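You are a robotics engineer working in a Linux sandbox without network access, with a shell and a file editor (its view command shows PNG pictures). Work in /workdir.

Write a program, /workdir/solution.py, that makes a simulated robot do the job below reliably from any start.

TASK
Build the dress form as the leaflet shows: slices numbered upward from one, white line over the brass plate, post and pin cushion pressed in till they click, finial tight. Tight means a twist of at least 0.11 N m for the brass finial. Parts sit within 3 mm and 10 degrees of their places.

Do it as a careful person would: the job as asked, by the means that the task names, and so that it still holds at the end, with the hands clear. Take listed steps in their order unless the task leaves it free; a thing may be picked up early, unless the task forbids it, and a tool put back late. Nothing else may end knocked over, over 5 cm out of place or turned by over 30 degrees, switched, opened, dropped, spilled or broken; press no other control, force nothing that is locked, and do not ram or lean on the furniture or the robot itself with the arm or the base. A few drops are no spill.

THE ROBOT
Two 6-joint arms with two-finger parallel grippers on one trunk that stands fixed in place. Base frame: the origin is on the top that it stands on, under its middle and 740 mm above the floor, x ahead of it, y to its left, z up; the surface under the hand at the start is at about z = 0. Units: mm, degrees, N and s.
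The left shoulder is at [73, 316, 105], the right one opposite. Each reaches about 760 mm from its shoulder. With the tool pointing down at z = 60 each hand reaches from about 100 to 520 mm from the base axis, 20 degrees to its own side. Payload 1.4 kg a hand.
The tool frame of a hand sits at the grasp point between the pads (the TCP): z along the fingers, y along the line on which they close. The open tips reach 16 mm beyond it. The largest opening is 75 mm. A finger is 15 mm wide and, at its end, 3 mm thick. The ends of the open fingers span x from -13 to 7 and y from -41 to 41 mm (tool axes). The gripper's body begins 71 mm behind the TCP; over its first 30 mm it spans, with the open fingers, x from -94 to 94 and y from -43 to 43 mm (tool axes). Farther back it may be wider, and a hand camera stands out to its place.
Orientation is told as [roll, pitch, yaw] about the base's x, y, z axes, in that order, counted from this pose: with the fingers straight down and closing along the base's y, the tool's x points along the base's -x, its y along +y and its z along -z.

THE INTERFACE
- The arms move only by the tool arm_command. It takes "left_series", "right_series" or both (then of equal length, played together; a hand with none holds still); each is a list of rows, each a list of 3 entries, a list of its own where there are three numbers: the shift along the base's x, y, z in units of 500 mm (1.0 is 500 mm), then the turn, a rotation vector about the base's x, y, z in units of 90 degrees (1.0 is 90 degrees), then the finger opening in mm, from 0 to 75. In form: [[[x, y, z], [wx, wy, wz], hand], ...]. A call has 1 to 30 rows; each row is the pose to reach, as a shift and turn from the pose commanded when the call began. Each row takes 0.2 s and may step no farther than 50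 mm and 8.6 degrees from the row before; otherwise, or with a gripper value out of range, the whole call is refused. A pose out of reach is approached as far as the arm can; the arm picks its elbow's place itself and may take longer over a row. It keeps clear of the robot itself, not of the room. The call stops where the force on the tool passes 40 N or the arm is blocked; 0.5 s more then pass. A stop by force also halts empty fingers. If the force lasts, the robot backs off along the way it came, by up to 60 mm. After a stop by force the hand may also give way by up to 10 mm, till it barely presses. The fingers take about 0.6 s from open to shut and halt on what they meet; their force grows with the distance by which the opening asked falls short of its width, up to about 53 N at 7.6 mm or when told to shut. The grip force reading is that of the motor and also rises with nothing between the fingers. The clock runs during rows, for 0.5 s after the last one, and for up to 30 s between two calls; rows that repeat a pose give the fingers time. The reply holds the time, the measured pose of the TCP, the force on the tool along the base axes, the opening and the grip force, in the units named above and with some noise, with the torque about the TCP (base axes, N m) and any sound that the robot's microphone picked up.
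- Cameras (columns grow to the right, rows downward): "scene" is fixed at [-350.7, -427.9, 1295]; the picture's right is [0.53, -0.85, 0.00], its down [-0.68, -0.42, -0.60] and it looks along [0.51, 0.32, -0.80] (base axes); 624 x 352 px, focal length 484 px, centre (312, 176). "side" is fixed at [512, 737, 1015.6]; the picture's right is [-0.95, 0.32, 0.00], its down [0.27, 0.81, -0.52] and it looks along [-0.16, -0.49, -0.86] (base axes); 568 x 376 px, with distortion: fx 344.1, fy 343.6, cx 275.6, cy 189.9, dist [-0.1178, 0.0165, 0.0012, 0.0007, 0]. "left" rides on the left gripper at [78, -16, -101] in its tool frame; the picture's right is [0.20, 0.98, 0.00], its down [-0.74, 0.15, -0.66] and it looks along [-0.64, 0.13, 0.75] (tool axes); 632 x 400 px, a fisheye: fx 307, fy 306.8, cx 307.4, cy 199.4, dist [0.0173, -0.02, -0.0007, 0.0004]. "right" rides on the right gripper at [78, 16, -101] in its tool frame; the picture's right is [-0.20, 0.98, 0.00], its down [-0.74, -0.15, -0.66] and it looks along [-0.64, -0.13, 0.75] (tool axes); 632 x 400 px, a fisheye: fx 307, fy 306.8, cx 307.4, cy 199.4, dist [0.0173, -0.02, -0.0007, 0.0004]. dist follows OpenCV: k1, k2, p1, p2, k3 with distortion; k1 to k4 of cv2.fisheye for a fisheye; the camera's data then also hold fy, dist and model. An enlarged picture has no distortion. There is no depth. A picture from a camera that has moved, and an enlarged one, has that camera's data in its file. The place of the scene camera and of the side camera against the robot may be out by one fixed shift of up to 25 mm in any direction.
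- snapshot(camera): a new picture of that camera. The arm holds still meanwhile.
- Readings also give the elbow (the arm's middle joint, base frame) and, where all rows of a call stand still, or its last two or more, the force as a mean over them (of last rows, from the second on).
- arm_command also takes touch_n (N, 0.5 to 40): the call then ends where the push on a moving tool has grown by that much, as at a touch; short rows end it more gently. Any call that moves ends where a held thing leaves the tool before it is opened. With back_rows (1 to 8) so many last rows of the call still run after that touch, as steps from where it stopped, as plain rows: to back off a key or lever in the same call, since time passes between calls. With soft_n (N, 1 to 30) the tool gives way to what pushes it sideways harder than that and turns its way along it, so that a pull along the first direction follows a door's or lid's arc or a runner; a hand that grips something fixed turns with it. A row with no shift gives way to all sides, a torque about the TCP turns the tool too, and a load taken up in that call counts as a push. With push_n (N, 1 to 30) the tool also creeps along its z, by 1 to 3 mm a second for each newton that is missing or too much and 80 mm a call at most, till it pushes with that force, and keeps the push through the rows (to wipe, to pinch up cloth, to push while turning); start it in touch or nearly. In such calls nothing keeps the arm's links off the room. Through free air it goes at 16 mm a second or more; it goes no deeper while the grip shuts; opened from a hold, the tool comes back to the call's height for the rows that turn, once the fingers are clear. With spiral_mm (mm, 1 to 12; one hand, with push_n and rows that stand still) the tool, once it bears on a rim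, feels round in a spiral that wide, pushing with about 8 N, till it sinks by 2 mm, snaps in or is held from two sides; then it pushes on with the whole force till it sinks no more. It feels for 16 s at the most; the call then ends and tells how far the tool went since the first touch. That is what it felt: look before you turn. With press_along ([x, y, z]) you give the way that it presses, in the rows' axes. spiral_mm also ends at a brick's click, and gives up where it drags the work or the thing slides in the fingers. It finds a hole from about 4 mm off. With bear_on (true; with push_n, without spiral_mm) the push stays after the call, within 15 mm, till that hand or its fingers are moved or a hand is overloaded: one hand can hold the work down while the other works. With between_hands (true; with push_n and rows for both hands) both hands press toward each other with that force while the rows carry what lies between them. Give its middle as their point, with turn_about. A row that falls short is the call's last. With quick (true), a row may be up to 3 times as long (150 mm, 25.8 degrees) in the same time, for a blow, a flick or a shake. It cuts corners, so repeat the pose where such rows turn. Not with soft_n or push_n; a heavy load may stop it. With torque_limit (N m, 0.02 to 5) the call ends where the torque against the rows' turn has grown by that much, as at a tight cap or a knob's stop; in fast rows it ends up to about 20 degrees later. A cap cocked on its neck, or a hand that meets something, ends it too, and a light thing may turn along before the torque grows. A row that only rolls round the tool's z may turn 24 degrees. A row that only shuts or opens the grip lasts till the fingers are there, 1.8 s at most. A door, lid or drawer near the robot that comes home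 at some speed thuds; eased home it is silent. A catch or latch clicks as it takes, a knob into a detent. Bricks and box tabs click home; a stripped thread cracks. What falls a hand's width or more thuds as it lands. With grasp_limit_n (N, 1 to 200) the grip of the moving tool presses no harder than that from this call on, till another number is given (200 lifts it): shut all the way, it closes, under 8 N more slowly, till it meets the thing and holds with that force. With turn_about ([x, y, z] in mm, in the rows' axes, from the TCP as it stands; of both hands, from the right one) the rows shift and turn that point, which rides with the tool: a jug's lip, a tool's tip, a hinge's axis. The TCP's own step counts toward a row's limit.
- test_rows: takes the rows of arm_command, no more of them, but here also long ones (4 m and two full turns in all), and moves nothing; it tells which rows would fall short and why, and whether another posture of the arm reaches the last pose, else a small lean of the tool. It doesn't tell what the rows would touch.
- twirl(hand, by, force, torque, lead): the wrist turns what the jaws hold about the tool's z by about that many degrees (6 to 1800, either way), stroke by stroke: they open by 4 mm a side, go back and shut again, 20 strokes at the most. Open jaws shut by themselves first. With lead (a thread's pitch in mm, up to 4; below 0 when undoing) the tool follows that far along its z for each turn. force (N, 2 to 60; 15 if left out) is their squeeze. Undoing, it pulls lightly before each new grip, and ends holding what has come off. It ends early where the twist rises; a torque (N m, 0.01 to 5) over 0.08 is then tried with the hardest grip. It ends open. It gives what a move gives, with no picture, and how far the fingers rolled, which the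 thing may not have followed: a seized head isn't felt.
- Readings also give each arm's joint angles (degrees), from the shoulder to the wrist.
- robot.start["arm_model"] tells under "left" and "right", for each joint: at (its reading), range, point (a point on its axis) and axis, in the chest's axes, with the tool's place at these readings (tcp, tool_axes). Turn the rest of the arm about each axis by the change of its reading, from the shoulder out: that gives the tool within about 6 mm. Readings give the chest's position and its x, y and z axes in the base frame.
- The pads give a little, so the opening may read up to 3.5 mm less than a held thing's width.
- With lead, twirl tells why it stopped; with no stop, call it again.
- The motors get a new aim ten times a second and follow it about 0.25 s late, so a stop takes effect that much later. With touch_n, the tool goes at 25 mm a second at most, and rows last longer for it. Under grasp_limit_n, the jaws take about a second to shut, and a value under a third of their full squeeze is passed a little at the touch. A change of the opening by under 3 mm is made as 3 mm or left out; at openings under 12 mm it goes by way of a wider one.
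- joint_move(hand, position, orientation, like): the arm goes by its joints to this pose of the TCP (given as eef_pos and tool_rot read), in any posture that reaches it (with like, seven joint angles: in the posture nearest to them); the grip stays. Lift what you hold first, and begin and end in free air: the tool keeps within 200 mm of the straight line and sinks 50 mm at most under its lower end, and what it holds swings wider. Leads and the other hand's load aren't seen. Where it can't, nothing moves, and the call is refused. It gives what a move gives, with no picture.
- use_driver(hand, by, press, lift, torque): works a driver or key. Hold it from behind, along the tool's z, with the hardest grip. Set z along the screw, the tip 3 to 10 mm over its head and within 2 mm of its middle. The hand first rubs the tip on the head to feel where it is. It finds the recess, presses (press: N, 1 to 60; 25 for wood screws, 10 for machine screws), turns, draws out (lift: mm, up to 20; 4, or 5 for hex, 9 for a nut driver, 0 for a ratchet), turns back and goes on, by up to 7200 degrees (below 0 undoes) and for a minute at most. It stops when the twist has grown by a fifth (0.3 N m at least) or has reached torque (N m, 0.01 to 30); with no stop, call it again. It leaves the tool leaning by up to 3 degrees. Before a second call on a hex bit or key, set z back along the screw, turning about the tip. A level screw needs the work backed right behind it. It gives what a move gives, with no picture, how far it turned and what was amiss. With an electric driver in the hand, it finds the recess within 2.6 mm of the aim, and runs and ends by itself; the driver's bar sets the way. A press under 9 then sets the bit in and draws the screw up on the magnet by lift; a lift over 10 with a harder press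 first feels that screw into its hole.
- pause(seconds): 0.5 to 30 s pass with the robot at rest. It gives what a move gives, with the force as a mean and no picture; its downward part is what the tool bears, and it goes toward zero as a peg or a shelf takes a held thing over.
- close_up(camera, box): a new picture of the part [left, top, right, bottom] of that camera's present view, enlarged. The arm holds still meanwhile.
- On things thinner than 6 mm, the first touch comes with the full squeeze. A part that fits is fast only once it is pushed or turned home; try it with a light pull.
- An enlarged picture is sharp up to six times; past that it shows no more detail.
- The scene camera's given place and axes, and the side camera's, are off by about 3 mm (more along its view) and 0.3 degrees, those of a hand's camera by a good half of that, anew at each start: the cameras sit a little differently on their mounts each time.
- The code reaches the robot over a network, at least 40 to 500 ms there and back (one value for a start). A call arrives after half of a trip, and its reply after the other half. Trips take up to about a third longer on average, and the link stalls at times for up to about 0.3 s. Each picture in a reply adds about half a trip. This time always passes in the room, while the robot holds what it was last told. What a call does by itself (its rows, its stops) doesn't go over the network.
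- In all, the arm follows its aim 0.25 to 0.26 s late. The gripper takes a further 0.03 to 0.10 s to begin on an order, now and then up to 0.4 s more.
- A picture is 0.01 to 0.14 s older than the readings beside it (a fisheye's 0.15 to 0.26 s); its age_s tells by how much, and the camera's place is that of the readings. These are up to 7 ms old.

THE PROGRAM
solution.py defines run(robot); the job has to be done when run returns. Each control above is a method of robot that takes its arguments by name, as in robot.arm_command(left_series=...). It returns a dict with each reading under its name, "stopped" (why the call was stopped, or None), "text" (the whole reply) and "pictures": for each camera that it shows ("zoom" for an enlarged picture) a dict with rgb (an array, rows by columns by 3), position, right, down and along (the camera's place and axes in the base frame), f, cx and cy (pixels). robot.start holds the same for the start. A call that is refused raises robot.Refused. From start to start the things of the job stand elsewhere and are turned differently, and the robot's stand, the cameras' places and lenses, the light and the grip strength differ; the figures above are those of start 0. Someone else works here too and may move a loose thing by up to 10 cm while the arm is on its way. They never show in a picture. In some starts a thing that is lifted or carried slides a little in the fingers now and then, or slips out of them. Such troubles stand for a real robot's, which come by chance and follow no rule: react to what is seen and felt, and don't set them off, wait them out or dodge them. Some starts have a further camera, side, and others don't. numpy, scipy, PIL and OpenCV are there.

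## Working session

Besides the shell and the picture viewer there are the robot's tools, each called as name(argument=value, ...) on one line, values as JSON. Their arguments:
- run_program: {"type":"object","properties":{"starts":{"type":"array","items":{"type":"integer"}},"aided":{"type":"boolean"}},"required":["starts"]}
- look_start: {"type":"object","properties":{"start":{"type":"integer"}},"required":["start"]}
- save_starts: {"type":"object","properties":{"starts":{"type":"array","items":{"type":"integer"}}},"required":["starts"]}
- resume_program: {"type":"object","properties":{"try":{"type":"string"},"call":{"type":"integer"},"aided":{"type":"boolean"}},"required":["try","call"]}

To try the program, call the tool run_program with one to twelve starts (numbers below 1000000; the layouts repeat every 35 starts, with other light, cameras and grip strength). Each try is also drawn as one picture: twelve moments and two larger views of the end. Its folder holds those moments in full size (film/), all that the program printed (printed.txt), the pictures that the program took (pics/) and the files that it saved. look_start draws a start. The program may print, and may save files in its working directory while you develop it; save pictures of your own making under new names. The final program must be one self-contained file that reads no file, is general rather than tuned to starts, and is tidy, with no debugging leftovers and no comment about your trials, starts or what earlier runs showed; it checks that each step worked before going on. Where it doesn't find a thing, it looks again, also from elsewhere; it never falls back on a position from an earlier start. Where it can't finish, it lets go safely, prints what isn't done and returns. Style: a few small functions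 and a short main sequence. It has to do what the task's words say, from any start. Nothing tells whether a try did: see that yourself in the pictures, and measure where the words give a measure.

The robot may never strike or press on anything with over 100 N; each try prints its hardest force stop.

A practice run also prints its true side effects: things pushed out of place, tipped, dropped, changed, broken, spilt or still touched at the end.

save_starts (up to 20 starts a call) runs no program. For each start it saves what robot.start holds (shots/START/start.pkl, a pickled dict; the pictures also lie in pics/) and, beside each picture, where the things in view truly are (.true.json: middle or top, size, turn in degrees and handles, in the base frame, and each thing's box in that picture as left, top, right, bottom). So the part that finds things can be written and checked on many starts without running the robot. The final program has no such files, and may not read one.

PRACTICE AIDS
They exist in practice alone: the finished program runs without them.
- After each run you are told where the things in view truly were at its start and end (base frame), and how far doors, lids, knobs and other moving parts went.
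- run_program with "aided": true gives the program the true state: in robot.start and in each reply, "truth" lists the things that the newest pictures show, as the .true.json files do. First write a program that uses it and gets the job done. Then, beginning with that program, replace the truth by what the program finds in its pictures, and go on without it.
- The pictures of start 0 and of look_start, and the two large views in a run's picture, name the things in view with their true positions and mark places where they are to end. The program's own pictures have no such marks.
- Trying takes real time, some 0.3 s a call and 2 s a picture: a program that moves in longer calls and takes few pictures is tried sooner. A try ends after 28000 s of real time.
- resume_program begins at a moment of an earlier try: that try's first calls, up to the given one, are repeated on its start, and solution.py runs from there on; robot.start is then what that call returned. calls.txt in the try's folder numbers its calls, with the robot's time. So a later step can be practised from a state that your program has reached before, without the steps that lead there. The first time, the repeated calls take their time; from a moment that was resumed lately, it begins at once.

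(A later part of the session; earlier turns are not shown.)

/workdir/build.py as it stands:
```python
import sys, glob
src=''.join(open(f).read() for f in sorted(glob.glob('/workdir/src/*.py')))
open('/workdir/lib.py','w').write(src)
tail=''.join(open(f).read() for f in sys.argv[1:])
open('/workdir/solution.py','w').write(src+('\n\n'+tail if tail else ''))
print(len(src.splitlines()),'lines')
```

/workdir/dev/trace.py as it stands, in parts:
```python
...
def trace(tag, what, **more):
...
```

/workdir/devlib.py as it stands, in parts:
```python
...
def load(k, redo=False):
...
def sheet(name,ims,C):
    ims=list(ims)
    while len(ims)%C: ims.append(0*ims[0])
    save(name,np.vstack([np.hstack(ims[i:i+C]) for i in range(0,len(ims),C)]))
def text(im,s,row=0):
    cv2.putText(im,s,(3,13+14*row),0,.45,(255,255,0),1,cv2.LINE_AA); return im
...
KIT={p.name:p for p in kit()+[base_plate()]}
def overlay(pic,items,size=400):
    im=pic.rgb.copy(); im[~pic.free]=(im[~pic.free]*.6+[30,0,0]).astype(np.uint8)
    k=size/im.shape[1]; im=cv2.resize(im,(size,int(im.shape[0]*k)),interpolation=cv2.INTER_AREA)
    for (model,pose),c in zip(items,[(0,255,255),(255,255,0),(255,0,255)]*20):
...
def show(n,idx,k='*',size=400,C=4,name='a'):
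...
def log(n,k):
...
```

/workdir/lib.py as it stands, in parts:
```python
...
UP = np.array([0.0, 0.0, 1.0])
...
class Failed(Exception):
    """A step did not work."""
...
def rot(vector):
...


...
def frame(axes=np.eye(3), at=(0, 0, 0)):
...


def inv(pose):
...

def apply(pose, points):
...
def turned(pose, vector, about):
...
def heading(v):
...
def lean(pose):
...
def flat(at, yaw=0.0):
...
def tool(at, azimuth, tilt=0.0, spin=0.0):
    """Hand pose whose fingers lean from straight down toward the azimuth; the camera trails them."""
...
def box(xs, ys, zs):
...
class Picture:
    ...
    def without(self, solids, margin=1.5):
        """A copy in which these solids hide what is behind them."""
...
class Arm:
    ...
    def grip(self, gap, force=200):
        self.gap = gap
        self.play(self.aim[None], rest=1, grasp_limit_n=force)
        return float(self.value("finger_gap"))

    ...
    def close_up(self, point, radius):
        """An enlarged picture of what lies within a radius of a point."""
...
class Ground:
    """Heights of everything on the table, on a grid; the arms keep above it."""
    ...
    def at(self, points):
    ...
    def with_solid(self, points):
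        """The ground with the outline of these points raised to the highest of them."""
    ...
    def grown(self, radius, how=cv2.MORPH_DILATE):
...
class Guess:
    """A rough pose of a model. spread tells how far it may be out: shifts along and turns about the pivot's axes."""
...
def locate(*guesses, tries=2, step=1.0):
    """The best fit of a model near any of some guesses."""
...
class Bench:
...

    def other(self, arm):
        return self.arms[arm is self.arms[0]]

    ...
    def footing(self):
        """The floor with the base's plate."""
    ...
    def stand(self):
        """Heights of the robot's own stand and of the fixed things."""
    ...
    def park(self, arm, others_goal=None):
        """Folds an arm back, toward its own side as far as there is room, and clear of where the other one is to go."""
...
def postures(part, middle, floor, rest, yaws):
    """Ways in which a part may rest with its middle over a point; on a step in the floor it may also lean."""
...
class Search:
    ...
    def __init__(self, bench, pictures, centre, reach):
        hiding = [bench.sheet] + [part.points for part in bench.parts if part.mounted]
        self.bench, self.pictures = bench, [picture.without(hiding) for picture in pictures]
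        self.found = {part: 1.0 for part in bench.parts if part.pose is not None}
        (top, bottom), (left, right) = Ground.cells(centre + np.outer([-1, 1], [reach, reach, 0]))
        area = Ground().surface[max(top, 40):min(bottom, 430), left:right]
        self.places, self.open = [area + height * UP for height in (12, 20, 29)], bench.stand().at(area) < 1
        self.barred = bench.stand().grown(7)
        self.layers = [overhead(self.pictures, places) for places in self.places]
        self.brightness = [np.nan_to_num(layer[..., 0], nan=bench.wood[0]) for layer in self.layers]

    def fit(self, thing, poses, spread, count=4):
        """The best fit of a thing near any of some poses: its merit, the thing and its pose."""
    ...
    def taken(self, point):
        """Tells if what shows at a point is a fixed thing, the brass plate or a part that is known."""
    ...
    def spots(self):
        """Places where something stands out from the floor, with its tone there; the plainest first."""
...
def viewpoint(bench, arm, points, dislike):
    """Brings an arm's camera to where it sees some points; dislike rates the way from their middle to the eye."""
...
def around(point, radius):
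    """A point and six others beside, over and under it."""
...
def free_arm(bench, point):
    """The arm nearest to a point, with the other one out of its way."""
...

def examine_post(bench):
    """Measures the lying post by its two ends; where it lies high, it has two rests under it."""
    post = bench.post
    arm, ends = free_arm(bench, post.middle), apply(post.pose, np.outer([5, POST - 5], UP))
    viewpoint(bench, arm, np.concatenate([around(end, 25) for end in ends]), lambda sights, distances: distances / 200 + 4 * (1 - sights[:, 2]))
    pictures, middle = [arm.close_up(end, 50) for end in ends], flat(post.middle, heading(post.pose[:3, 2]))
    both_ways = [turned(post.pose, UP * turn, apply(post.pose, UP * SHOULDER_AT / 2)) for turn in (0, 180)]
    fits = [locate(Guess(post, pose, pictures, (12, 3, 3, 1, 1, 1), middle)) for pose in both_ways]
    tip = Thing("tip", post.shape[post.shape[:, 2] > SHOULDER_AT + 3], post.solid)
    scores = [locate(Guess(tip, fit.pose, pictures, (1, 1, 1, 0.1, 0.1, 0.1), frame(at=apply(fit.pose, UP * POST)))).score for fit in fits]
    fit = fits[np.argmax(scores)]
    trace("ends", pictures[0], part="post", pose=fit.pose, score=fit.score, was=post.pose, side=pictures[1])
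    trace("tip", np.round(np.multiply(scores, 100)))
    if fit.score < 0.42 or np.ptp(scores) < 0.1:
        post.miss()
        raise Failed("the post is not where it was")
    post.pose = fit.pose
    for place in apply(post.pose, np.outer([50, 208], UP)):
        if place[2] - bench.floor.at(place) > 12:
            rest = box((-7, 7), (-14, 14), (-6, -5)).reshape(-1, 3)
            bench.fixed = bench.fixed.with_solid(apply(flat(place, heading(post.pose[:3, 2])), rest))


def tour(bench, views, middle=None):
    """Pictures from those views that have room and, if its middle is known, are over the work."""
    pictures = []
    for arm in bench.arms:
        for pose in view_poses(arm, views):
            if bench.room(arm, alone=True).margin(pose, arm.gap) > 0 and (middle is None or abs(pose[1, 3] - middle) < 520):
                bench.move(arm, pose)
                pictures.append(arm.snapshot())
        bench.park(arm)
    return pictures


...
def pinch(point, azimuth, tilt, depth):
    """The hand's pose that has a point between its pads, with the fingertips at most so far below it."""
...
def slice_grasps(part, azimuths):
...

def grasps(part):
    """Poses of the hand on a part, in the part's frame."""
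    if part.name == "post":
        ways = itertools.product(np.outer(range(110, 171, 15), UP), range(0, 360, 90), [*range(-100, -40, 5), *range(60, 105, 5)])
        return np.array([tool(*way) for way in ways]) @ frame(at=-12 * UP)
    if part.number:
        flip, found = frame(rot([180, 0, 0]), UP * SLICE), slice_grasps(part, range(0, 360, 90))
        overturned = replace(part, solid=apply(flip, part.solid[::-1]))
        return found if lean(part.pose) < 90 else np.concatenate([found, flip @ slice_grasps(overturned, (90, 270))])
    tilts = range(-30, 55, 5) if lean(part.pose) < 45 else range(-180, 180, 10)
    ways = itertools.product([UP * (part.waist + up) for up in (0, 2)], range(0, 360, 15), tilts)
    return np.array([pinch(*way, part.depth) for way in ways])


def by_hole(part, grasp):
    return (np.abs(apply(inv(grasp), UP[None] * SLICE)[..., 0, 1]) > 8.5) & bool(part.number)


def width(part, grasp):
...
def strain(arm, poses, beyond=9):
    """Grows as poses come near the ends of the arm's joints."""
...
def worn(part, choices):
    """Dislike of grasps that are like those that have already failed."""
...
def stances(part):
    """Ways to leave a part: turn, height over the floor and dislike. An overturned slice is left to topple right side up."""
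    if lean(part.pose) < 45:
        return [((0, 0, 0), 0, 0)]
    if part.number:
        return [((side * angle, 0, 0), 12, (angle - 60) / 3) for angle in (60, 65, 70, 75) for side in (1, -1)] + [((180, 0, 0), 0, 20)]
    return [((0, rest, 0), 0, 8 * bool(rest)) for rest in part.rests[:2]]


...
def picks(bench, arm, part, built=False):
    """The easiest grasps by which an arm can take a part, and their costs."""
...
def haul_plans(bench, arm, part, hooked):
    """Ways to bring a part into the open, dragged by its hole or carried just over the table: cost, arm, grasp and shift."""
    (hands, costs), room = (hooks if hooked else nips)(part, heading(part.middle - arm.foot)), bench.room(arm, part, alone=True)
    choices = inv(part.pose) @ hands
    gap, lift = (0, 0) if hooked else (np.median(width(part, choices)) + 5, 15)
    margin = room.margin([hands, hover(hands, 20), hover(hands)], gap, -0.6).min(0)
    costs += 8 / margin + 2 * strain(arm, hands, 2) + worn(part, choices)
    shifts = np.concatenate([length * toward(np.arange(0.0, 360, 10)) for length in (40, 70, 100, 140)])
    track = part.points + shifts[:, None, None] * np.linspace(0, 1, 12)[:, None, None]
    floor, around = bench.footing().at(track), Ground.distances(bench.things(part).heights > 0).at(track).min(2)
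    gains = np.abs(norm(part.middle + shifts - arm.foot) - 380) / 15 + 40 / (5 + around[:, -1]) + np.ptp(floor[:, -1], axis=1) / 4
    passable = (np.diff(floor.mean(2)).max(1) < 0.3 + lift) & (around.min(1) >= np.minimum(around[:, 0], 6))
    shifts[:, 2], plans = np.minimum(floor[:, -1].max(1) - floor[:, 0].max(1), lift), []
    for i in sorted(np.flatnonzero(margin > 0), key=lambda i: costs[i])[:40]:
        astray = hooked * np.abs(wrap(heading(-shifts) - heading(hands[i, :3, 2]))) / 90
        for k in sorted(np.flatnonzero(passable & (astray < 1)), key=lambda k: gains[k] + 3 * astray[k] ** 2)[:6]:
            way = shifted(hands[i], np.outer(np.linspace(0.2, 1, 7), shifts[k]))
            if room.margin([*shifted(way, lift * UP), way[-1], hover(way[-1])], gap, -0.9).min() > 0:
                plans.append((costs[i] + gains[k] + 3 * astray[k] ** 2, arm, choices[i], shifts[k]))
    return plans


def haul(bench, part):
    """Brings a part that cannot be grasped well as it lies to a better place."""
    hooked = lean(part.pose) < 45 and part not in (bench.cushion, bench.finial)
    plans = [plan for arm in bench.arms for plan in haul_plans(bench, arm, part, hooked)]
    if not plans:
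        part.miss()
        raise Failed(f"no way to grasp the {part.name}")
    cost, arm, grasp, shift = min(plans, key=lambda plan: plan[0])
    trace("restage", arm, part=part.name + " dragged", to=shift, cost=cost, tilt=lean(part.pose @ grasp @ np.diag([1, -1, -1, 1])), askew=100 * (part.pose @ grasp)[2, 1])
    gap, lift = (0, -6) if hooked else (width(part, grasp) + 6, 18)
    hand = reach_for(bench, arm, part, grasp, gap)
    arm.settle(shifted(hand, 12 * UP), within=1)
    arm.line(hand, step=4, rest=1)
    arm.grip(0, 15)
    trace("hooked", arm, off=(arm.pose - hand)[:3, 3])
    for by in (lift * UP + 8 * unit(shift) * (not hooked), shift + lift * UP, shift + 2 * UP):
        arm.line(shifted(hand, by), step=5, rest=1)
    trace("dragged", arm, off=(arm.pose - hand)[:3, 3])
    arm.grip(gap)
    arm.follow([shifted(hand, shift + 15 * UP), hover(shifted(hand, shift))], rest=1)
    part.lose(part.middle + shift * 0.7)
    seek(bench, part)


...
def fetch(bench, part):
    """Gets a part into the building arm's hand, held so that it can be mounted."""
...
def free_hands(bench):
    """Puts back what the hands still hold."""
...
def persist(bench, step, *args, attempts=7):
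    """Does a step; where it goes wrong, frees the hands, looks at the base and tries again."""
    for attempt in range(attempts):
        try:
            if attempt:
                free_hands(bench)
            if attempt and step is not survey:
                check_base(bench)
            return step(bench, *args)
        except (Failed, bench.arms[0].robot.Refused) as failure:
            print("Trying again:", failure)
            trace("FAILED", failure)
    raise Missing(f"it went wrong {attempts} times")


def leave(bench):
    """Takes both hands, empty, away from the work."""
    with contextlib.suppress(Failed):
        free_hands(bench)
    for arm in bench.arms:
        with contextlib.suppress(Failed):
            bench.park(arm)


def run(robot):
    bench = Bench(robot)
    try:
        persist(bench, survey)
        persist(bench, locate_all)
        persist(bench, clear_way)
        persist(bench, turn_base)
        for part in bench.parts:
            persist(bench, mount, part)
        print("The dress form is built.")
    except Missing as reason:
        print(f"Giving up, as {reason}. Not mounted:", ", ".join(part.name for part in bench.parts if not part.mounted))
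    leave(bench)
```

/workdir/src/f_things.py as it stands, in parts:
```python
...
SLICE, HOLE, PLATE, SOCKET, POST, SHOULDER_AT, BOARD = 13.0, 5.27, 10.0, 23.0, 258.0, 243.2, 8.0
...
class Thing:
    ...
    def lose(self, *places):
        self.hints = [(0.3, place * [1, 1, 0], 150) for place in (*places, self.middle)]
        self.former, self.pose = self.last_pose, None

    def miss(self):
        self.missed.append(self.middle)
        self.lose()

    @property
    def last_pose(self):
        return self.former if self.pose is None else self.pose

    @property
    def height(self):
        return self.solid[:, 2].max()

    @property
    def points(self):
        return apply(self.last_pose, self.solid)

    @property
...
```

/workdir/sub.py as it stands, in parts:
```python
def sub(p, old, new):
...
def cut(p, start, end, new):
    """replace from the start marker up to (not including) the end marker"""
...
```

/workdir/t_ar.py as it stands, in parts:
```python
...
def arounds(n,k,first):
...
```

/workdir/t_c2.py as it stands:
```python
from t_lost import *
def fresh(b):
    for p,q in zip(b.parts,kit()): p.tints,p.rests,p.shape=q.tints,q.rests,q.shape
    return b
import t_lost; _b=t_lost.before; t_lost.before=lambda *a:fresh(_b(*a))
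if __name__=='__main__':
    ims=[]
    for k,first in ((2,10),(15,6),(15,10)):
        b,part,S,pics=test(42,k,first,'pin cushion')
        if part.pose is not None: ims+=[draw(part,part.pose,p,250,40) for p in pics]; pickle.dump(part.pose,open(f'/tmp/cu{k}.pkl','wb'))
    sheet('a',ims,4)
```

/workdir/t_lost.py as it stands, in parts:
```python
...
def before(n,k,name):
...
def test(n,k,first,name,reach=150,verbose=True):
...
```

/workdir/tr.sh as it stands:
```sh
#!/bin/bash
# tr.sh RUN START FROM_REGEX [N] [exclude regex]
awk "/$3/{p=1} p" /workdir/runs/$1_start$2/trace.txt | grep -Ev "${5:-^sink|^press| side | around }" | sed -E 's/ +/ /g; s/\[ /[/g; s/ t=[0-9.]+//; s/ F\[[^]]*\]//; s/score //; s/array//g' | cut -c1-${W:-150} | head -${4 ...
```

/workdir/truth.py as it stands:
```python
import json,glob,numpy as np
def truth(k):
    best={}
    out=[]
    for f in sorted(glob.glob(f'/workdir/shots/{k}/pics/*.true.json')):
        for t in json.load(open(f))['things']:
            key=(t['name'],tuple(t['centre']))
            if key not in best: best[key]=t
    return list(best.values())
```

View /workdir/v/a.png

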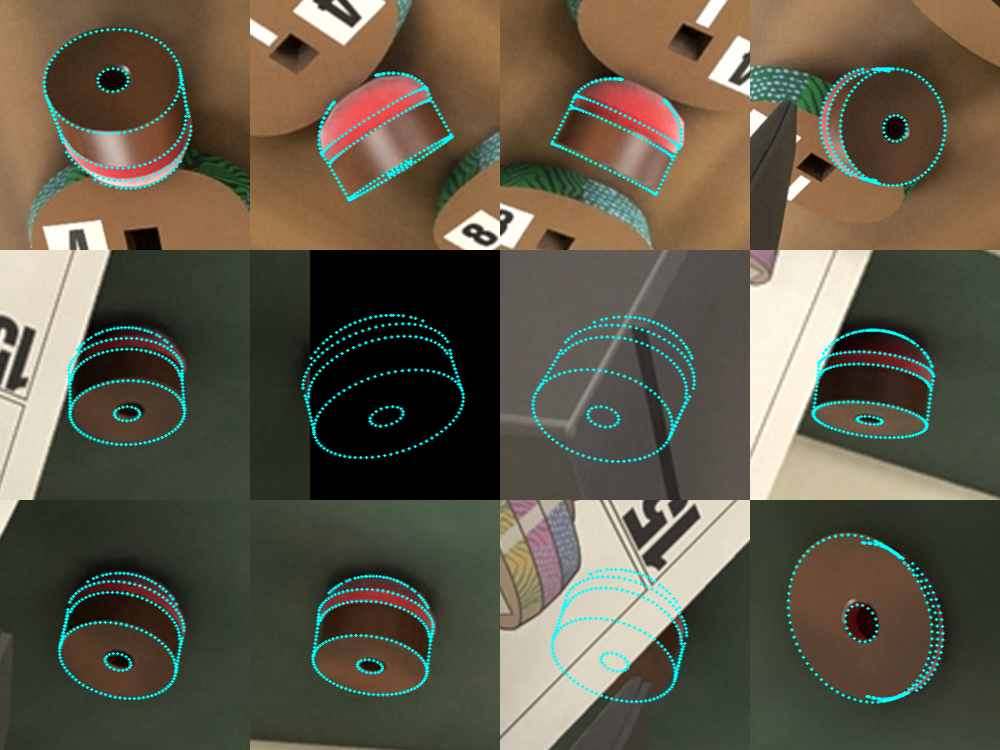

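```bash
cd /workdir && export OMP_NUM_THREADS=1 OPENBLAS_NUM_THREADS=1 && for f in runs/03[3-9]_*/trace.txt runs/042*/trace.txt; do grep -o "'stem': ([^)]*)[^)]*)" $f | head -1 | sed -E "s/.*, ([0-9]+)\)$/\1/" | tr '\n' ' '; done; echo; W=170 ./tr.sh 042 15 "DROP.*post" 30; echo; W=170 ./tr.sh 042 6 "DROP.*post" 20;  W=170 ./tr.sh 042 2 "DROP.*stem" 12
```

```text
2 0 1 1 1 71 1 0 'stem': (0.53, array([ 551., -132.,   14.])) 0 1 1 1 1 1 2 0 'stem': (np.float64(0.47), array([ 550., -133.,   15.]) 'stem': (np.float64(0.57), array([432., 212.,  22.]) 'stem': (np.float64(0.46), array([ 536., -168.,   18.]) 'stem': (np.float64(0.45), array([453.,  98.,  23.]) 'stem': (np.float64(0.64), array([ 568., -115.,   15.]) 'stem': (np.float64(0.58), array([458., 149.,  23.]) 'stem': (np.float64(0.73), array([244.,  -9.,  23.]) 'stem': (np.float64(0.69), array([661.,  89.,  15.]) 'stem': (np.float64(0.53), array([ 539., -122.,   18.]) 'stem': (np.float64(0.63), array([ 459., -144.,   15.]) 'stem': (np.float64(0.55), array([ 595., -309.,   15.]) 'stem': (np.float64(0.56), array([191., -41.,  23.]) 'stem': (np.float64(0.53), array([ 546., -233.,   15.]) 'stem': (np.float64(0.6), array([275.,   6.,  23.]) 'stem': (np.float64(0.61), array([ 586., -176.,   15.]) 'stem': (np.float64(0.59), array([459., 177.,  15.]) 
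DROP left [411.8 429.3 134.7] gap 17.3 part=post row=2 of=20
FAILED the post was let go {}
#81 base base 0.78 at [279.4 253.6 8.8] lean 0 moved [0.2 0.4 -0.1] [0. 0. 0.1]
found [412. 429. 0.] {'post': (0.5, ([419., 472., 24.]))}
#86 ends post 0.40 at [400. 610.7 20.8] lean 88 moved [1.8 11.5 1.7] [0.3 -0.2 -0.8]
tip [15. 4.] {}
FAILED the post is not where it was {}
#87 base base 0.76 at [279.3 253.5 8.7] lean 0 moved [-0.1 -0.1 -0.1] [0. 0. -0.]
found [419. 472. 0.] {}
found [481. 542. 0.] {}
found [481. 342. 0.] {}
found [281. 542. 0.] {'post': (0.74, ([423., 491., 15.]))}
#104 ends post 0.45 at [447.8 356. 14.2] lean 90 moved [48.3 -262. 0.2] [-0.1 0.1 179.6]
tip [1. 5.] {}
FAILED the post is not where it was {}
#105 base base 0.79 at [279.2 253.5 8.7] lean 0 moved [-0. 0. -0.] [0. 0. 0.]
found [423. 491. 0.] {}
found [481. 542. 0.] {}
found [281. 542. 0.] {'post': (0.45, ([415., 535., 15.]))}
#118 ends post 0.22 at [392.4 665.8 15.8] lean 90 moved [-1. 3.4 0.2] [-0.3 0.2 0.3]
tip [9. 3.] {}
FAILED the post is not where it was {}
#119 base base 0.75 at [279.2 253.7 8.8] lean 0 moved [-0.1 0.2 0.2] [0. 0. 0.]
found [415. 535. 0.] {}
found [423. 473. 0.] {}
found [481. 542. 0.] {}
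found [281. 542. 0.] {}
found [481. 342. 0.] {}
found [481. 742. 0.] {}
found [281. 342. 0.] {}

DROP left [475.4 297.5 143.6] gap 17.2 part=post row=4 of=19
FAILED the post was let go {}
#85 base base 0.92 at [336.3 141.4 9.5] lean 0 moved [-0.6 -1.1 -0.1] [0. 0. -0.1]
found [475. 298. 0.] {'post': (0.67, ([506., 334., 25.]))}
#90 ends post 0.72 at [493.4 463.8 25.3] lean 90 moved [0.1 1.1 0.5] [-0.1 -0.1 0.2]
tip [47. 4.] {}
restage left [498.4 352. 82.2] gap 75.2 part=post dragged to=[-45. 53.6 0. ] cost=6.8 tilt=40.0 askew=-0.0
FAILED 239.3474625366431 is not a number from 0 to 75 {}
FAILED 239.3474625366431 is not a number from 0 to 75 {}
FAILED 239.3474625366431 is not a number from 0 to 75 {}
FAILED 239.3474625366431 is not a number from 0 to 75 {}
FAILED 239.3474625366431 is not a number from 0 to 75 {}
FAILED 239.3474625366431 is not a number from 0 to 75 {}
DROP left [314.9 130.8 323.3] gap 50.9 part=stem row=8 of=12
FAILED the stem was let go {}
#146 base base 0.79 at [316.6 136.4 8.3] lean 0 moved [-0.4 -1.8 0.6] [-0. -0.1 0.1]
#147 seat stem 0.24 at [318.9 137.6 41.2] lean 0 moved [2.4 1.1 0.9] [-0. 0. -0.]
#148 seat stem 0.04 at [316.1 136.6 252.4] lean 0 moved [-0.2 0.1 0.9] [-0. -0. 0.]
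found [315. 131. 0.] {'stem': (np.float64(0.64), ([360., 9., 23.]))}
restage left [137.1 184.9 137.8] gap 75.0 part=stem dragged to=[-68.9 -12.2 0. ] cost=3.1 tilt=40.0 askew=0.0
#153 look stem 0.75 at [361.6 7.9 38.9] lean 180 moved [1.9 -0.8 1. ] [-0.1 -0.4 0. ]
!! call 560 [] stopped in row 1 (left hand): the held thing left the tool; the commanded pose is now the measured one
hooked left [363.9 7.3 28.8] gap 29.8 off=[3.5 -1.7 2.2]
dragged left [290.9 -4.1 29.5] gap 27.8 off=[-69.5 -13.2 2.9]
found [313. -1. 0.] {'stem': (np.float64(0.62), ([283., 7., 23.]))}
```

```bash
cd /workdir && export OMP_NUM_THREADS=1 OPENBLAS_NUM_THREADS=1 && python3 -c "
from devlib import *
show(42,[82,83,84,85,86,104],15,250)"
```

```text
(no output)
```

View /workdir/v/a.png

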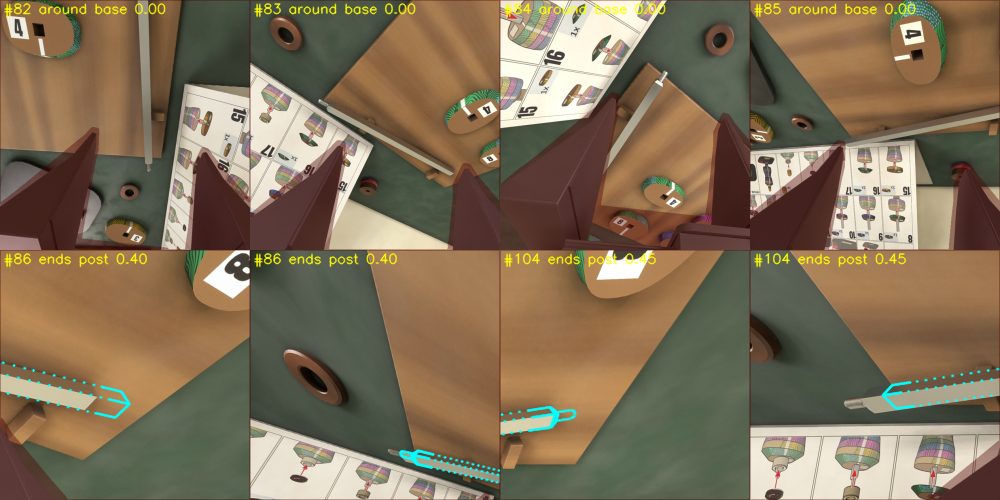

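```bash
cd /workdir && export OMP_NUM_THREADS=1 OPENBLAS_NUM_THREADS=1 && cat > t_ends.py <<'E'
from devlib import *
import time
f='/tmp/ends.pkl'
if not os.path.exists(f):
    out=[]
    for n,ks in ((42,(15,6,0,2,3,19)),(39,(7,9,10,11,16,4,8,14,12,13))):
        for k in ks:
            E=[(n,k,i,m['was'],p,m['side']) for i,(t,p,m) in enumerate(log(n,k)) if t=='ends']
            out+=E if n==42 else E[:1]
    pickle.dump(out,open(f,'wb'))
post=KIT['post']; tip = Thing("tip", post.shape[post.shape[:, 2] > SHOULDER_AT + 3], post.solid)
ims=[]
for n,k,i,was,a,b in pickle.load(open(f,'rb')):
    post.pose=was; pictures=[a,b]; middle=flat(post.middle, heading(post.pose[:3, 2])); t=time.time(); res=[]
    for turn in (0,180):
        pose=turned(post.pose, UP * turn, apply(post.pose, UP * SHOULDER_AT / 2))
        fits=[locate(Guess(post, pose@frame(at=UP*by), pictures, (3, 3, 3, 1, 1, 1), middle)) for by in range(-30,31,10)]
        sc=[locate(Guess(tip, fit.pose, pictures, (1, 1, 1, 0.1, 0.1, 0.1), frame(at=apply(fit.pose, UP * POST)))).score for fit in fits]
        j=np.argmax([s+3*x.score for s,x in zip(sc,fits)]); res.append((fits[j],sc[j],j))
    print(n,k,i,[(round(x.score,2),round(s,2),int(j),round((inv(was)@x.pose)[2,3])) for x,s,j in res],round(time.time()-t))
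    if k==15 and i>80: x=max(res,key=lambda r:r[1])[0]; ims+=[overlay(p,[(post,x.pose)],250) for p in pictures]
sheet('a',ims,4)
E
python3 t_ends.py
```

```text
42 15 0 [(0.76, 0.68, 3, -1), (0.66, 0.06, 3, 244)] 1
42 15 78 [(0.7, 0.64, 3, 0), (0.63, 0.04, 3, 245)] 1
42 15 86 [(0.59, 0.68, 3, 0), (0.25, 0.32, 1, 263)] 1
42 15 104 [(0.32, 0.67, 6, 31), (0.45, 0.05, 1, 266)] 1
42 15 118 [(0.25, 0.11, 6, 29), (0.24, 0.08, 0, 273)] 1
42 15 244 [(0.36, 0.15, 5, 21), (0.3, 0.4, 4, 233)] 1
42 15 282 [(0.48, 0.58, 6, 30), (0.5, 0.02, 1, 265)] 1
42 15 301 [(0.47, 0.6, 5, 22), (0.48, 0.02, 1, 266)] 1
42 6 0 [(0.72, 0.08, 3, -1), (0.73, 0.71, 3, 244)] 1
42 6 82 [(0.74, 0.71, 3, 0), (0.7, 0.11, 3, 245)] 1
42 6 90 [(0.71, 0.46, 3, -1), (0.68, 0.05, 3, 244)] 1
42 0 0 [(0.63, 0.64, 3, 1), (0.62, 0.03, 2, 248)] 1
42 0 25 [(0.7, 0.74, 3, -1), (0.62, 0.04, 3, 243)] 1
42 0 61 [(0.6, 0.6, 2, -6), (0.5, 0.02, 4, 237)] 1
42 0 93 [(0.71, 0.67, 3, -3), (0.34, 0.07, 3, 241)] 1
42 2 0 [(0.72, 0.15, 1, -19), (0.73, 0.7, 4, 228)] 1
42 2 90 [(0.68, 0.68, 3, 2), (0.68, 0.11, 2, 250)] 1
42 2 102 [(0.78, 0.84, 3, 2), (0.27, 0.35, 0, 273)] 1
42 3 0 [(0.81, 0.72, 3, 1), (0.71, 0.07, 2, 248)] 1
42 3 21 [(0.8, 0.69, 3, -1), (0.69, 0.04, 3, 244)] 1
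42 3 28 [(0.77, 0.74, 3, 1), (0.76, 0.13, 3, 245)] 1
42 3 40 [(0.69, 0.78, 3, 0), (0.4, 0.09, 3, 241)] 1
42 19 16 [(0.62, 0.22, 2, -9), (0.6, 0.65, 4, 235)] 1
42 19 42 [(0.62, 0.61, 3, 0), (0.56, 0.15, 3, 244)] 1
42 19 50 [(0.58, 0.13, 1, -21), (0.58, 0.53, 5, 223)] 1
39 7 0 [(0.8, 0.8, 3, -1), (0.66, 0.12, 3, 244)] 1
39 9 0 [(0.8, 0.75, 3, 1), (0.79, 0.42, 3, 246)] 1
39 10 24 [(0.66, 0.6, 3, 0), (0.69, 0.07, 3, 245)] 1
39 11 0 [(0.62, 0.11, 3, -1), (0.73, 0.67, 3, 242)] 1
39 16 0 [(0.84, 0.81, 3, 0), (0.64, 0.07, 3, 244)] 1
39 4 0 [(0.73, 0.65, 3, 2), (0.67, 0.14, 2, 248)] 1
39 8 4 [(0.69, 0.09, 3, 0), (0.71, 0.6, 3, 245)] 1
39 14 24 [(0.6, 0.7, 3, 1), (0.62, 0.18, 3, 246)] 1
39 12 0 [(0.71, 0.13, 2, -10), (0.7, 0.76, 3, 238)] 1
39 13 56 [(0.61, 0.1, 3, -1), (0.66, 0.83, 2, 248)] 1
```

View /workdir/v/a.png

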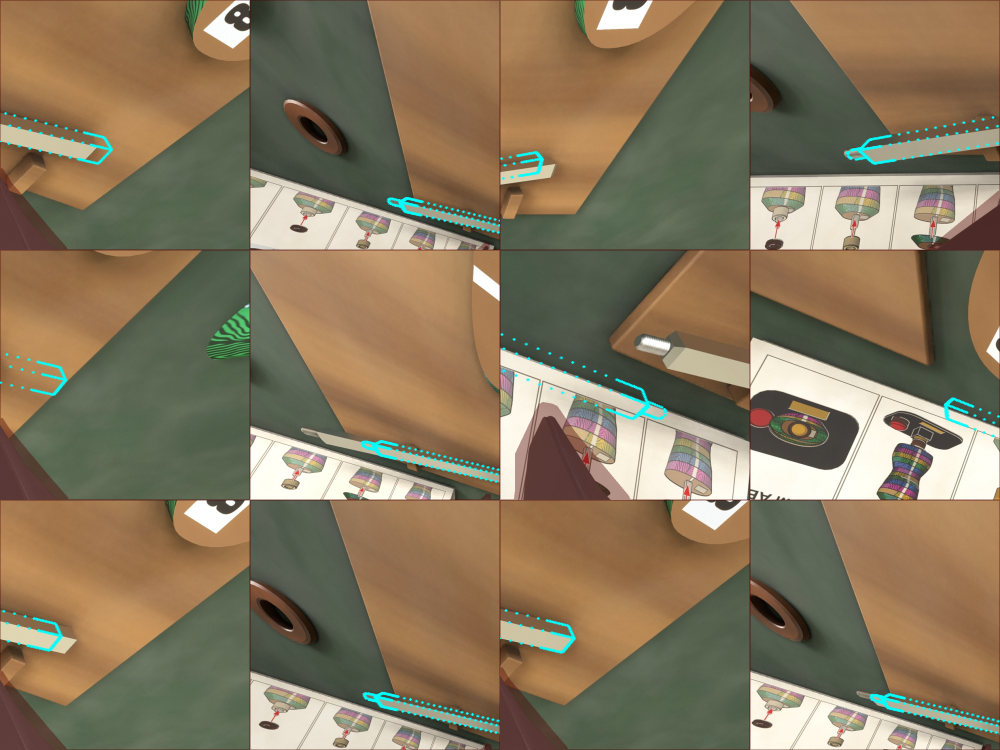

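```bash
cd /workdir && export OMP_NUM_THREADS=1 OPENBLAS_NUM_THREADS=1 && cat > e1.py <<'E'
from sub import *
cut('h_view','def examine_post(','def tour(','''def fit_post(post, pose, pictures):
    """The best fit of the lying post along the line of a pose, and how well its threaded tip is met."""
    tip = Thing("tip", post.shape[post.shape[:, 2] > SHOULDER_AT + 3], post.solid)
    middle = flat(post.middle, heading(pose[:3, 2]))
    fits = [locate(Guess(post, pose @ frame(at=UP * by), pictures, (3, 3, 3, 1, 1, 1), middle)) for by in range(-30, 31, 10)]
    tips = [locate(Guess(tip, fit.pose, pictures, (1, 1, 1, 0.1, 0.1, 0.1), frame(at=apply(fit.pose, UP * POST)))) for fit in fits]
    return max(zip(fits, tips), key=lambda pair: 3 * pair[0].score + pair[1].score)


def examine_post(bench):
    """Measures the lying post by its two ends; where it has been laid out high, it has two rests under it."""
    post = bench.post
    arm, ends = free_arm(bench, post.middle), apply(post.pose, np.outer([5, POST - 5], UP))
    viewpoint(bench, arm, np.concatenate([around(end, 25) for end in ends]), lambda sights, distances: distances / 200 + 4 * (1 - sights[:, 2]))
    pictures = [arm.close_up(end, 50) for end in ends]
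    both_ways = [fit_post(post, turned(post.pose, UP * turn, apply(post.pose, UP * SHOULDER_AT / 2)), pictures) for turn in (0, 180)]
    (_, wrong), (fit, tip) = sorted(both_ways, key=lambda pair: pair[1].score)
    trace("ends", pictures[0], part="post", pose=fit.pose, score=fit.score, was=post.pose, side=pictures[1])
    trace("tip", np.round(np.multiply([tip.score, wrong.score], 100)))
    if fit.score < 0.42 or tip.score < max(0.3, wrong.score + 0.1):
        post.miss()
        raise Failed("the post is not where it was")
    post.pose = fit.pose
    for place in apply(post.pose, np.outer([50, 208], UP)):
        if place[2] - bench.floor.at(place) > 12 and not post.tried:
            rest = box((-7, 7), (-14, 14), (-6, -5)).reshape(-1, 3)
            bench.fixed = bench.fixed.with_solid(apply(flat(place, heading(post.pose[:3, 2])), rest))


''')
sub('c_arm','        self.gap = gap\n','        self.gap = min(gap, 75)\n')
cut('i_handle','def grasps(part)','def by_hole','''def grasps(part):
    """Poses of the hand on a part, in the part's frame."""
    flip, azimuths = frame(rot([180, 0, 0]), UP * part.height), range(0, 360, 15)
    if part.name == "post":
        ways = itertools.product(np.outer(range(80, 216, 15), UP), azimuths[::6], [*range(-100, -40, 5), *range(60, 105, 5)])
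        return np.array([tool(*way) for way in ways]) @ frame(at=-12 * UP)
    if part.number:
        found, overturned = slice_grasps(part, azimuths[::6]), replace(part, solid=apply(flip, part.solid[::-1]))
        return found if lean(part.pose) < 90 else np.concatenate([found, flip @ slice_grasps(overturned, (90, 270))])
    tilts = range(-30, 55, 5) if lean(part.pose) < 45 else range(-180, 180, 10)
    found = [pinch(*way, part.depth) for way in itertools.product([UP * (part.waist + up) for up in (0, 2)], azimuths, tilts)]
    if part.name == "stem" and lean(part.pose) > 135:
        found += [flip @ pinch(UP * 4, *way, 3.4) for way in itertools.product(azimuths, range(-40, 55, 5))]
    return np.array(found)


''')
sub('i_handle','for rest in part.rests[:2]]','for rest in sorted({*part.rests[:2], 90})]')
sub('i_handle','''    plans = [plan for arm in bench.arms for plan in haul_plans(bench, arm, part, hooked)]''','''    plans = [plan for arm in bench.arms if part is not bench.post for plan in haul_plans(bench, arm, part, hooked)]''')
cut('k_main','def leave(','def run(','''def leave(bench):
    """Takes both hands, empty, away from the work."""
    with contextlib.suppress(*bench.mishaps):
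        free_hands(bench)
    for arm in bench.arms:
        with contextlib.suppress(*bench.mishaps):
            bench.park(arm)


''')
sub('k_main','except (Failed, bench.arms[0].robot.Refused) as failure','except bench.mishaps as failure')
sub('g_bench','''    def other(self, arm):''','''    @property
    def mishaps(self):
        return Failed, self.arms[0].robot.Refused

    def other(self, arm):''')
E
python3 e1.py; python3 build.py; cat > t_plan2.py <<'E'
from t_c2 import *
lib.trace=lambda *a,**k: print('    ',a[0],getattr(a[1],'name',''),{x:np.round(y,1).tolist() if not isinstance(y,str) else y for x,y in k.items()})
class Done(Exception): pass
def take(b,arm,part,g): part.tried.append(g); arm.load=part; arm.held=inv(g); print('      grasp at',g[:3,3].round(1),'tips z',apply(part.pose@g,[(7,0,16),(-7,0,16)])[:,2].round(1)-b.floor.at(part.middle),'askew',round((part.pose@g)[2,1],2))
def put(b,arm,pose): arm.load.pose=pose; arm.load=None
def haul(b,part): print('    HAUL'); raise Done
lib.take,lib.put,lib.haul,lib.examine_post=take,put,haul,lambda b:None
def plan(n,k,name,at,rest,yaw,pose=None):
    b=fresh(before(n,k,name)); part=next(p for p in b.parts if p.name==name); part.tried=[frame()]
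    part.pose=postures(part,np.array(at,float),b.footing(),rest,[yaw])[0] if pose is None else pose
    print(k,name,at,rest,yaw); t=time.time()
    try: lib.fetch(b,part)
    except (Done,Failed) as e: print('    FAIL',e)
if __name__=='__main__':
    plan(42,2,'pin cushion',0,0,0,pickle.load(open('/tmp/cu2.pkl','rb')))
    plan(42,6,'pin cushion',(382,274,0),180,0)
    plan(42,15,'pin cushion',(576,536,0),180,0)
    plan(42,2,'stem',(360,9,0),180,0)
    E=[e for e in pickle.load(open('/tmp/ends.pkl','rb')) if e[:3] in ((42,6,90),(42,15,86))]
    for e in E: plan(42,e[1],'post',0,0,0,e[3])
E
python3 t_plan2.py
```

```text
2610 lines
2 pin cushion 0 0 0
     restage left {'part': 'pin cushion', 'to': [239.6, 588.7, 18.3], 'cost': 52.2, 'lean': [131.2, 90.0], 'tilt': [31.4, 10.0]}
      grasp at [-5.4  0.  10.9] tips z [ 5.7 12.9] askew 0.05
     restage left {'part': 'pin cushion', 'to': [282.8, 604.6, 18.3], 'cost': 44.5, 'lean': [90.0, 90.0], 'tilt': [40.0, 40.0]}
      grasp at [-2.9  0.  16.6] tips z [ 4.5 13.5] askew 0.0
     restage left {'part': 'pin cushion', 'to': [330.0, 580.0, 0.0], 'cost': 6.5, 'lean': [90.0, 0.0], 'tilt': [50.0, 40.0]}
      grasp at [-1.8  0.  17.8] tips z [ 4.4 15.2] askew 0.0
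     fetch left {'part': 'pin cushion', 'cost': [0.4, 0.1], 'tilt': 10.0}
      grasp at [-0.1 -0.1 18. ] tips z [1.  3.4] askew 0.0
6 pin cushion (382, 274, 0) 180 0
     restage left {'part': 'pin cushion', 'to': [236.4, 600.0, 18.3], 'cost': 52.6, 'lean': [180.0, 90.0], 'tilt': [50.0, 40.0]}
      grasp at [ 5.8 -1.5  7.2] tips z [ 4.3 15. ] askew -0.0
     restage left {'part': 'pin cushion', 'to': [242.8, 595.4, 18.3], 'cost': 46.2, 'lean': [90.0, 90.0], 'tilt': [18.0, 10.0]}
      grasp at [ 4. -0. 13.] tips z [8.2 5.8] askew 0.26
     restage left {'part': 'pin cushion', 'to': [230.0, 600.0, 0.0], 'cost': 4.1, 'lean': [90.0, 0.0], 'tilt': [40.0, 50.0]}
      grasp at [ 2.9 -0.  16.6] tips z [13.5  4.5] askew -0.0
     fetch left {'part': 'pin cushion', 'cost': [0.4, 0.1], 'tilt': 10.0}
      grasp at [ 0.1 -0.  18. ] tips z [1.  3.4] askew 0.0
15 pin cushion (576, 536, 0) 180 0
    HAUL
    FAIL 
2 stem (360, 9, 0) 180 0
     restage right {'part': 'stem', 'to': [242.5, -113.0, 30.0], 'cost': 23.1, 'lean': [180.0, 90.0], 'tilt': [35.0, 55.0]}
      grasp at [ 3.4  0.9 12.3] tips z [8.6 0.6] askew -0.0
     fetch left {'part': 'stem', 'cost': [2.0, 0.1], 'tilt': 50.0}
      grasp at [ 7.7  2.1 36.1] tips z [22.2 13.2] askew -0.0
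15 post 0 0 0
     fetch left {'part': 'post', 'cost': [3.6, 1.6], 'tilt': 65.0}
      grasp at [-10.9   0.  160.1] tips z [16.2 10.8] askew 0.0
6 post 0 0 0
     restage left {'part': 'post', 'to': [279.0, 560.0, 5.0], 'cost': 18.7, 'lean': [90.0, 90.0], 'tilt': [10.0, 10.0]}
      grasp at [-11.8   0.  197.9] tips z [14.  11.6] askew -0.01
     fetch left {'part': 'post', 'cost': [0.5, 0.1], 'tilt': 65.0}
      grasp at [-10.9   0.  130.1] tips z [ 4.3 -1.6] askew -0.0
```

```bash
cd /workdir && export OMP_NUM_THREADS=1 OPENBLAS_NUM_THREADS=1 && cat > e1.py <<'E'
from sub import *
sub('i_handle','''        ways = itertools.product(np.outer(range(80, 216, 15), UP), azimuths''','''        heights = range(80, 216, 15) if part.tried else range(110, 171, 15)
        ways = itertools.product(np.outer(heights, UP), azimuths''')
E
python3 e1.py; python3 build.py; W=170 ./tr.sh 042 19 "DROP.*finial" 14; cat > t_f2.py <<'E'
from t_c2 import *
b=fresh(before(42,19,'finial'))
A=arounds(42,19,467)[:8]
sheet('a',[text(overlay(p.without([b.sheet]),[],300),f'#{i}') for i,p,m in A],4)
E
python3 t_f2.py
```

```text
2611 lines
DROP left [340.1 113.1 325.9] gap 30.6 part=finial row=11 of=16
FAILED the finial was let go {}
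#466 base base 0.73 at [324.1 136.4 8.1] lean 0 moved [-0.4 0.9 1.1] [-0. -0.1 0. ]
found [340. 113. 0.] {}
found [452. -220. 0.] {}
found [326. 31. 0.] {}
found [326. 231. 0.] {}
found [526. 31. 0.] {}
found [526. 231. 0.] {}
found [126. 31. 0.] {}
found [126. 231. 0.] {}
found [326. -169. 0.] {}
found [326. 431. 0.] {}
found [526. -169. 0.] {}
```

View /workdir/v/a.png

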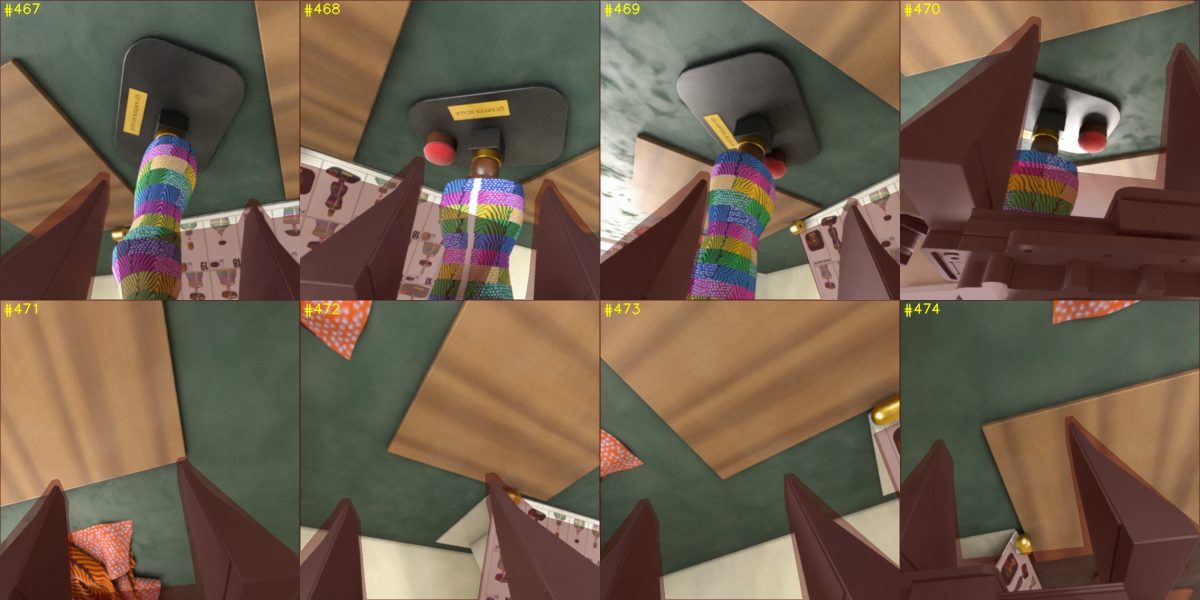

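```bash
cd /workdir && export OMP_NUM_THREADS=1 OPENBLAS_NUM_THREADS=1 && cat > t_f2.py <<'E'
from t_c2 import *
ims=[]
for first in (483,507):
    b,part,S,pics=test(42,19,first,'finial')
    print([(p.round().tolist(),(t-b.wood).round(2).tolist(),bool(S.taken(p))) for p,t in S.spots()[:8]])
    ims+=[overlay(p,[(part,part.pose)] if part.pose is not None else [],300) for p in S.pictures]
print(b.fixed.at(np.array([(x,-50,0) for x in range(470,540,4)])).round())
sheet('a',ims,4)
E
python3 t_f2.py
```

```text
   fits []
   fits []
19 finial None None 0
[([506.0, -64.0, 20.0], [0.23999999463558197, -0.029999999329447746, 0.5699999928474426], True), ([504.0, -76.0, 29.0], [0.12999999523162842, -0.019999999552965164, 0.27000001072883606], True), ([508.0, -68.0, 12.0], [0.10999999940395355, -0.019999999552965164, 0.5299999713897705], True), ([546.0, -120.0, 12.0], [-0.07000000029802322, -0.3799999952316284, -0.14000000059604645], False), ([508.0, 44.0, 20.0], [0.38999998569488525, -0.2199999988079071, -0.2199999988079071], True), ([410.0, 178.0, 20.0], [-0.30000001192092896, -0.33000001311302185, -0.15000000596046448], False), ([400.0, 174.0, 29.0], [-0.30000001192092896, -0.20000000298023224, -0.18000000715255737], False), ([510.0, 146.0, 20.0], [0.3700000047683716, -0.2199999988079071, -0.2199999988079071], True)]
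   fits [(np.float64(0.23), [498.0, -66.0, 24.0], 16, False)]
   fits [(np.float64(0.28), [510.0, -58.0, 12.0], 90, True)]
19 finial None None 3
[([508.0, -62.0, 12.0], [0.25, -0.07000000029802322, 0.4300000071525574], True), ([498.0, -64.0, 29.0], [0.18000000715255737, -0.019999999552965164, 0.4300000071525574], False), ([534.0, -88.0, 20.0], [0.14000000059604645, -0.18000000715255737, -0.18000000715255737], True), ([508.0, -30.0, 20.0], [0.2199999988079071, -0.1599999964237213, -0.18000000715255737], True), ([504.0, -30.0, 29.0], [0.23999999463558197, -0.14000000059604645, -0.18000000715255737], True), ([502.0, -64.0, 20.0], [0.1899999976158142, -0.019999999552965164, 0.36000001430511475], True), ([536.0, -96.0, 29.0], [0.09000000357627869, -0.18000000715255737, -0.18000000715255737], False), ([508.0, -88.0, 20.0], [-0.07000000029802322, -0.009999999776482582, -0.05999999865889549], True)]
[ 0.  0.  0.  0.  0.  0.  0.  0.  0.  0.  3. 10. 17. 24. 31. 38. 45. 52.]
```

View /workdir/v/a.png

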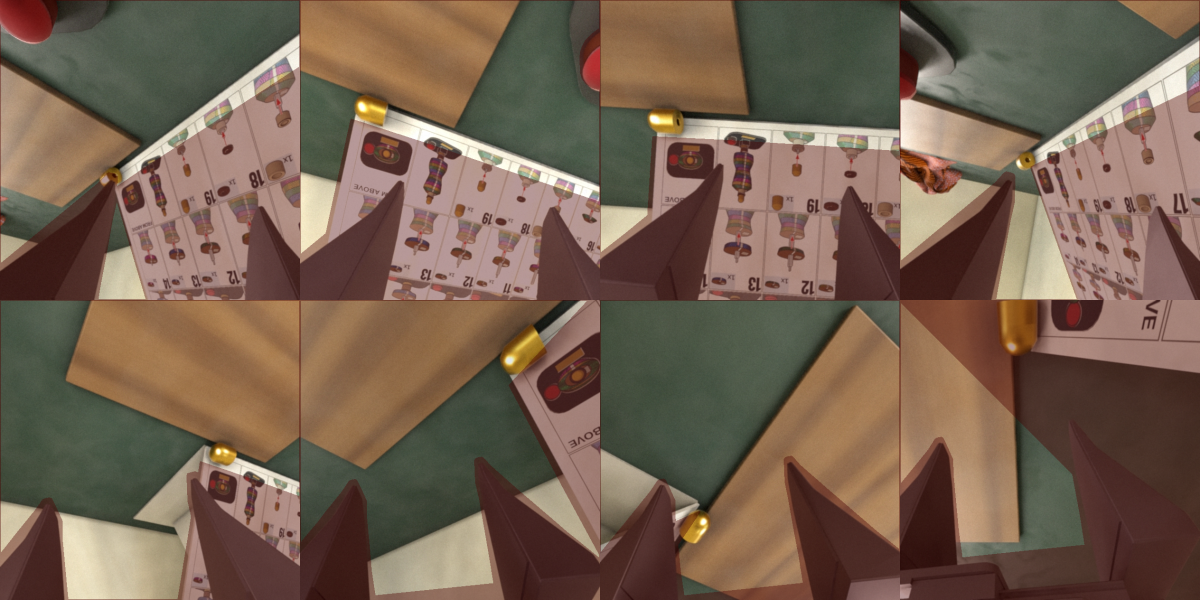

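```bash
cd /workdir && export OMP_NUM_THREADS=1 OPENBLAS_NUM_THREADS=1 && cat > e1.py <<'E'
from sub import *
sub('h_ufind','''        self.barred = bench.stand().grown(7)
''','''        strayed = any(part.pose is None and part.tried for part in bench.parts)
        self.barred = Ground(bench.stand().grown(7).heights > 22 * strayed)
''')
sub('i_handle','''    costs += 8 / margin + 2 * strain(arm, hands, 2) + worn(part, choices)
''','''    slant = np.sin(2 * np.arcsin(np.abs(choices[:, 2, 1]).clip(0, 1))) * (45 < lean(part.pose) < 135)
    costs += 8 / margin + 2 * strain(arm, hands, 2) + worn(part, choices) + 12 * slant
''')
E
python3 e1.py; python3 build.py; cat > t_f2.py <<'E'
from t_c2 import *
for first in (507,483):
    b,part,S,pics=test(42,19,first,'finial')
if part.pose is None: part.pose=postures(part,np.array([507.,-63,0]),b.footing(),90,[-90])[0]
for arm in b.arms:
    print(arm.name,len(picks(b,arm,part)[0]))
    P=sorted(haul_plans(b,arm,part,False),key=lambda p:p[0])[:3]
    for c,a,g,s in P: print(round(c,1),s,'closing along axis',g[2,1].round(2),'width',width(part,g),'tilt',180-lean(part.pose@g), 'tips z',apply(part.pose@g,[(7,0,16),(-7,0,16)])[:,2].round(1))
E
python3 t_f2.py
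```

```text
2613 lines
   fits [(np.float64(0.23), [498.0, -66.0, 24.0], 16, False), (np.float64(0.0), [517.0, -59.0, 21.0], 16, True)]
   fits [(np.float64(0.28), [510.0, -58.0, 12.0], 90, False), (np.float64(0.28), [511.0, -68.0, 18.0], 90, False)]
19 finial None None 5
   fits [(np.float64(0.28), [504.0, -67.0, 22.0], 24, False), (np.float64(0.27), [505.0, -67.0, 22.0], 8, False)]
   fits [(np.float64(0.31), [508.0, -64.0, 19.0], 78, False), (np.float64(0.29), [506.0, -70.0, 20.0], 91, False)]
19 finial None None 5
left 0
right 0
```

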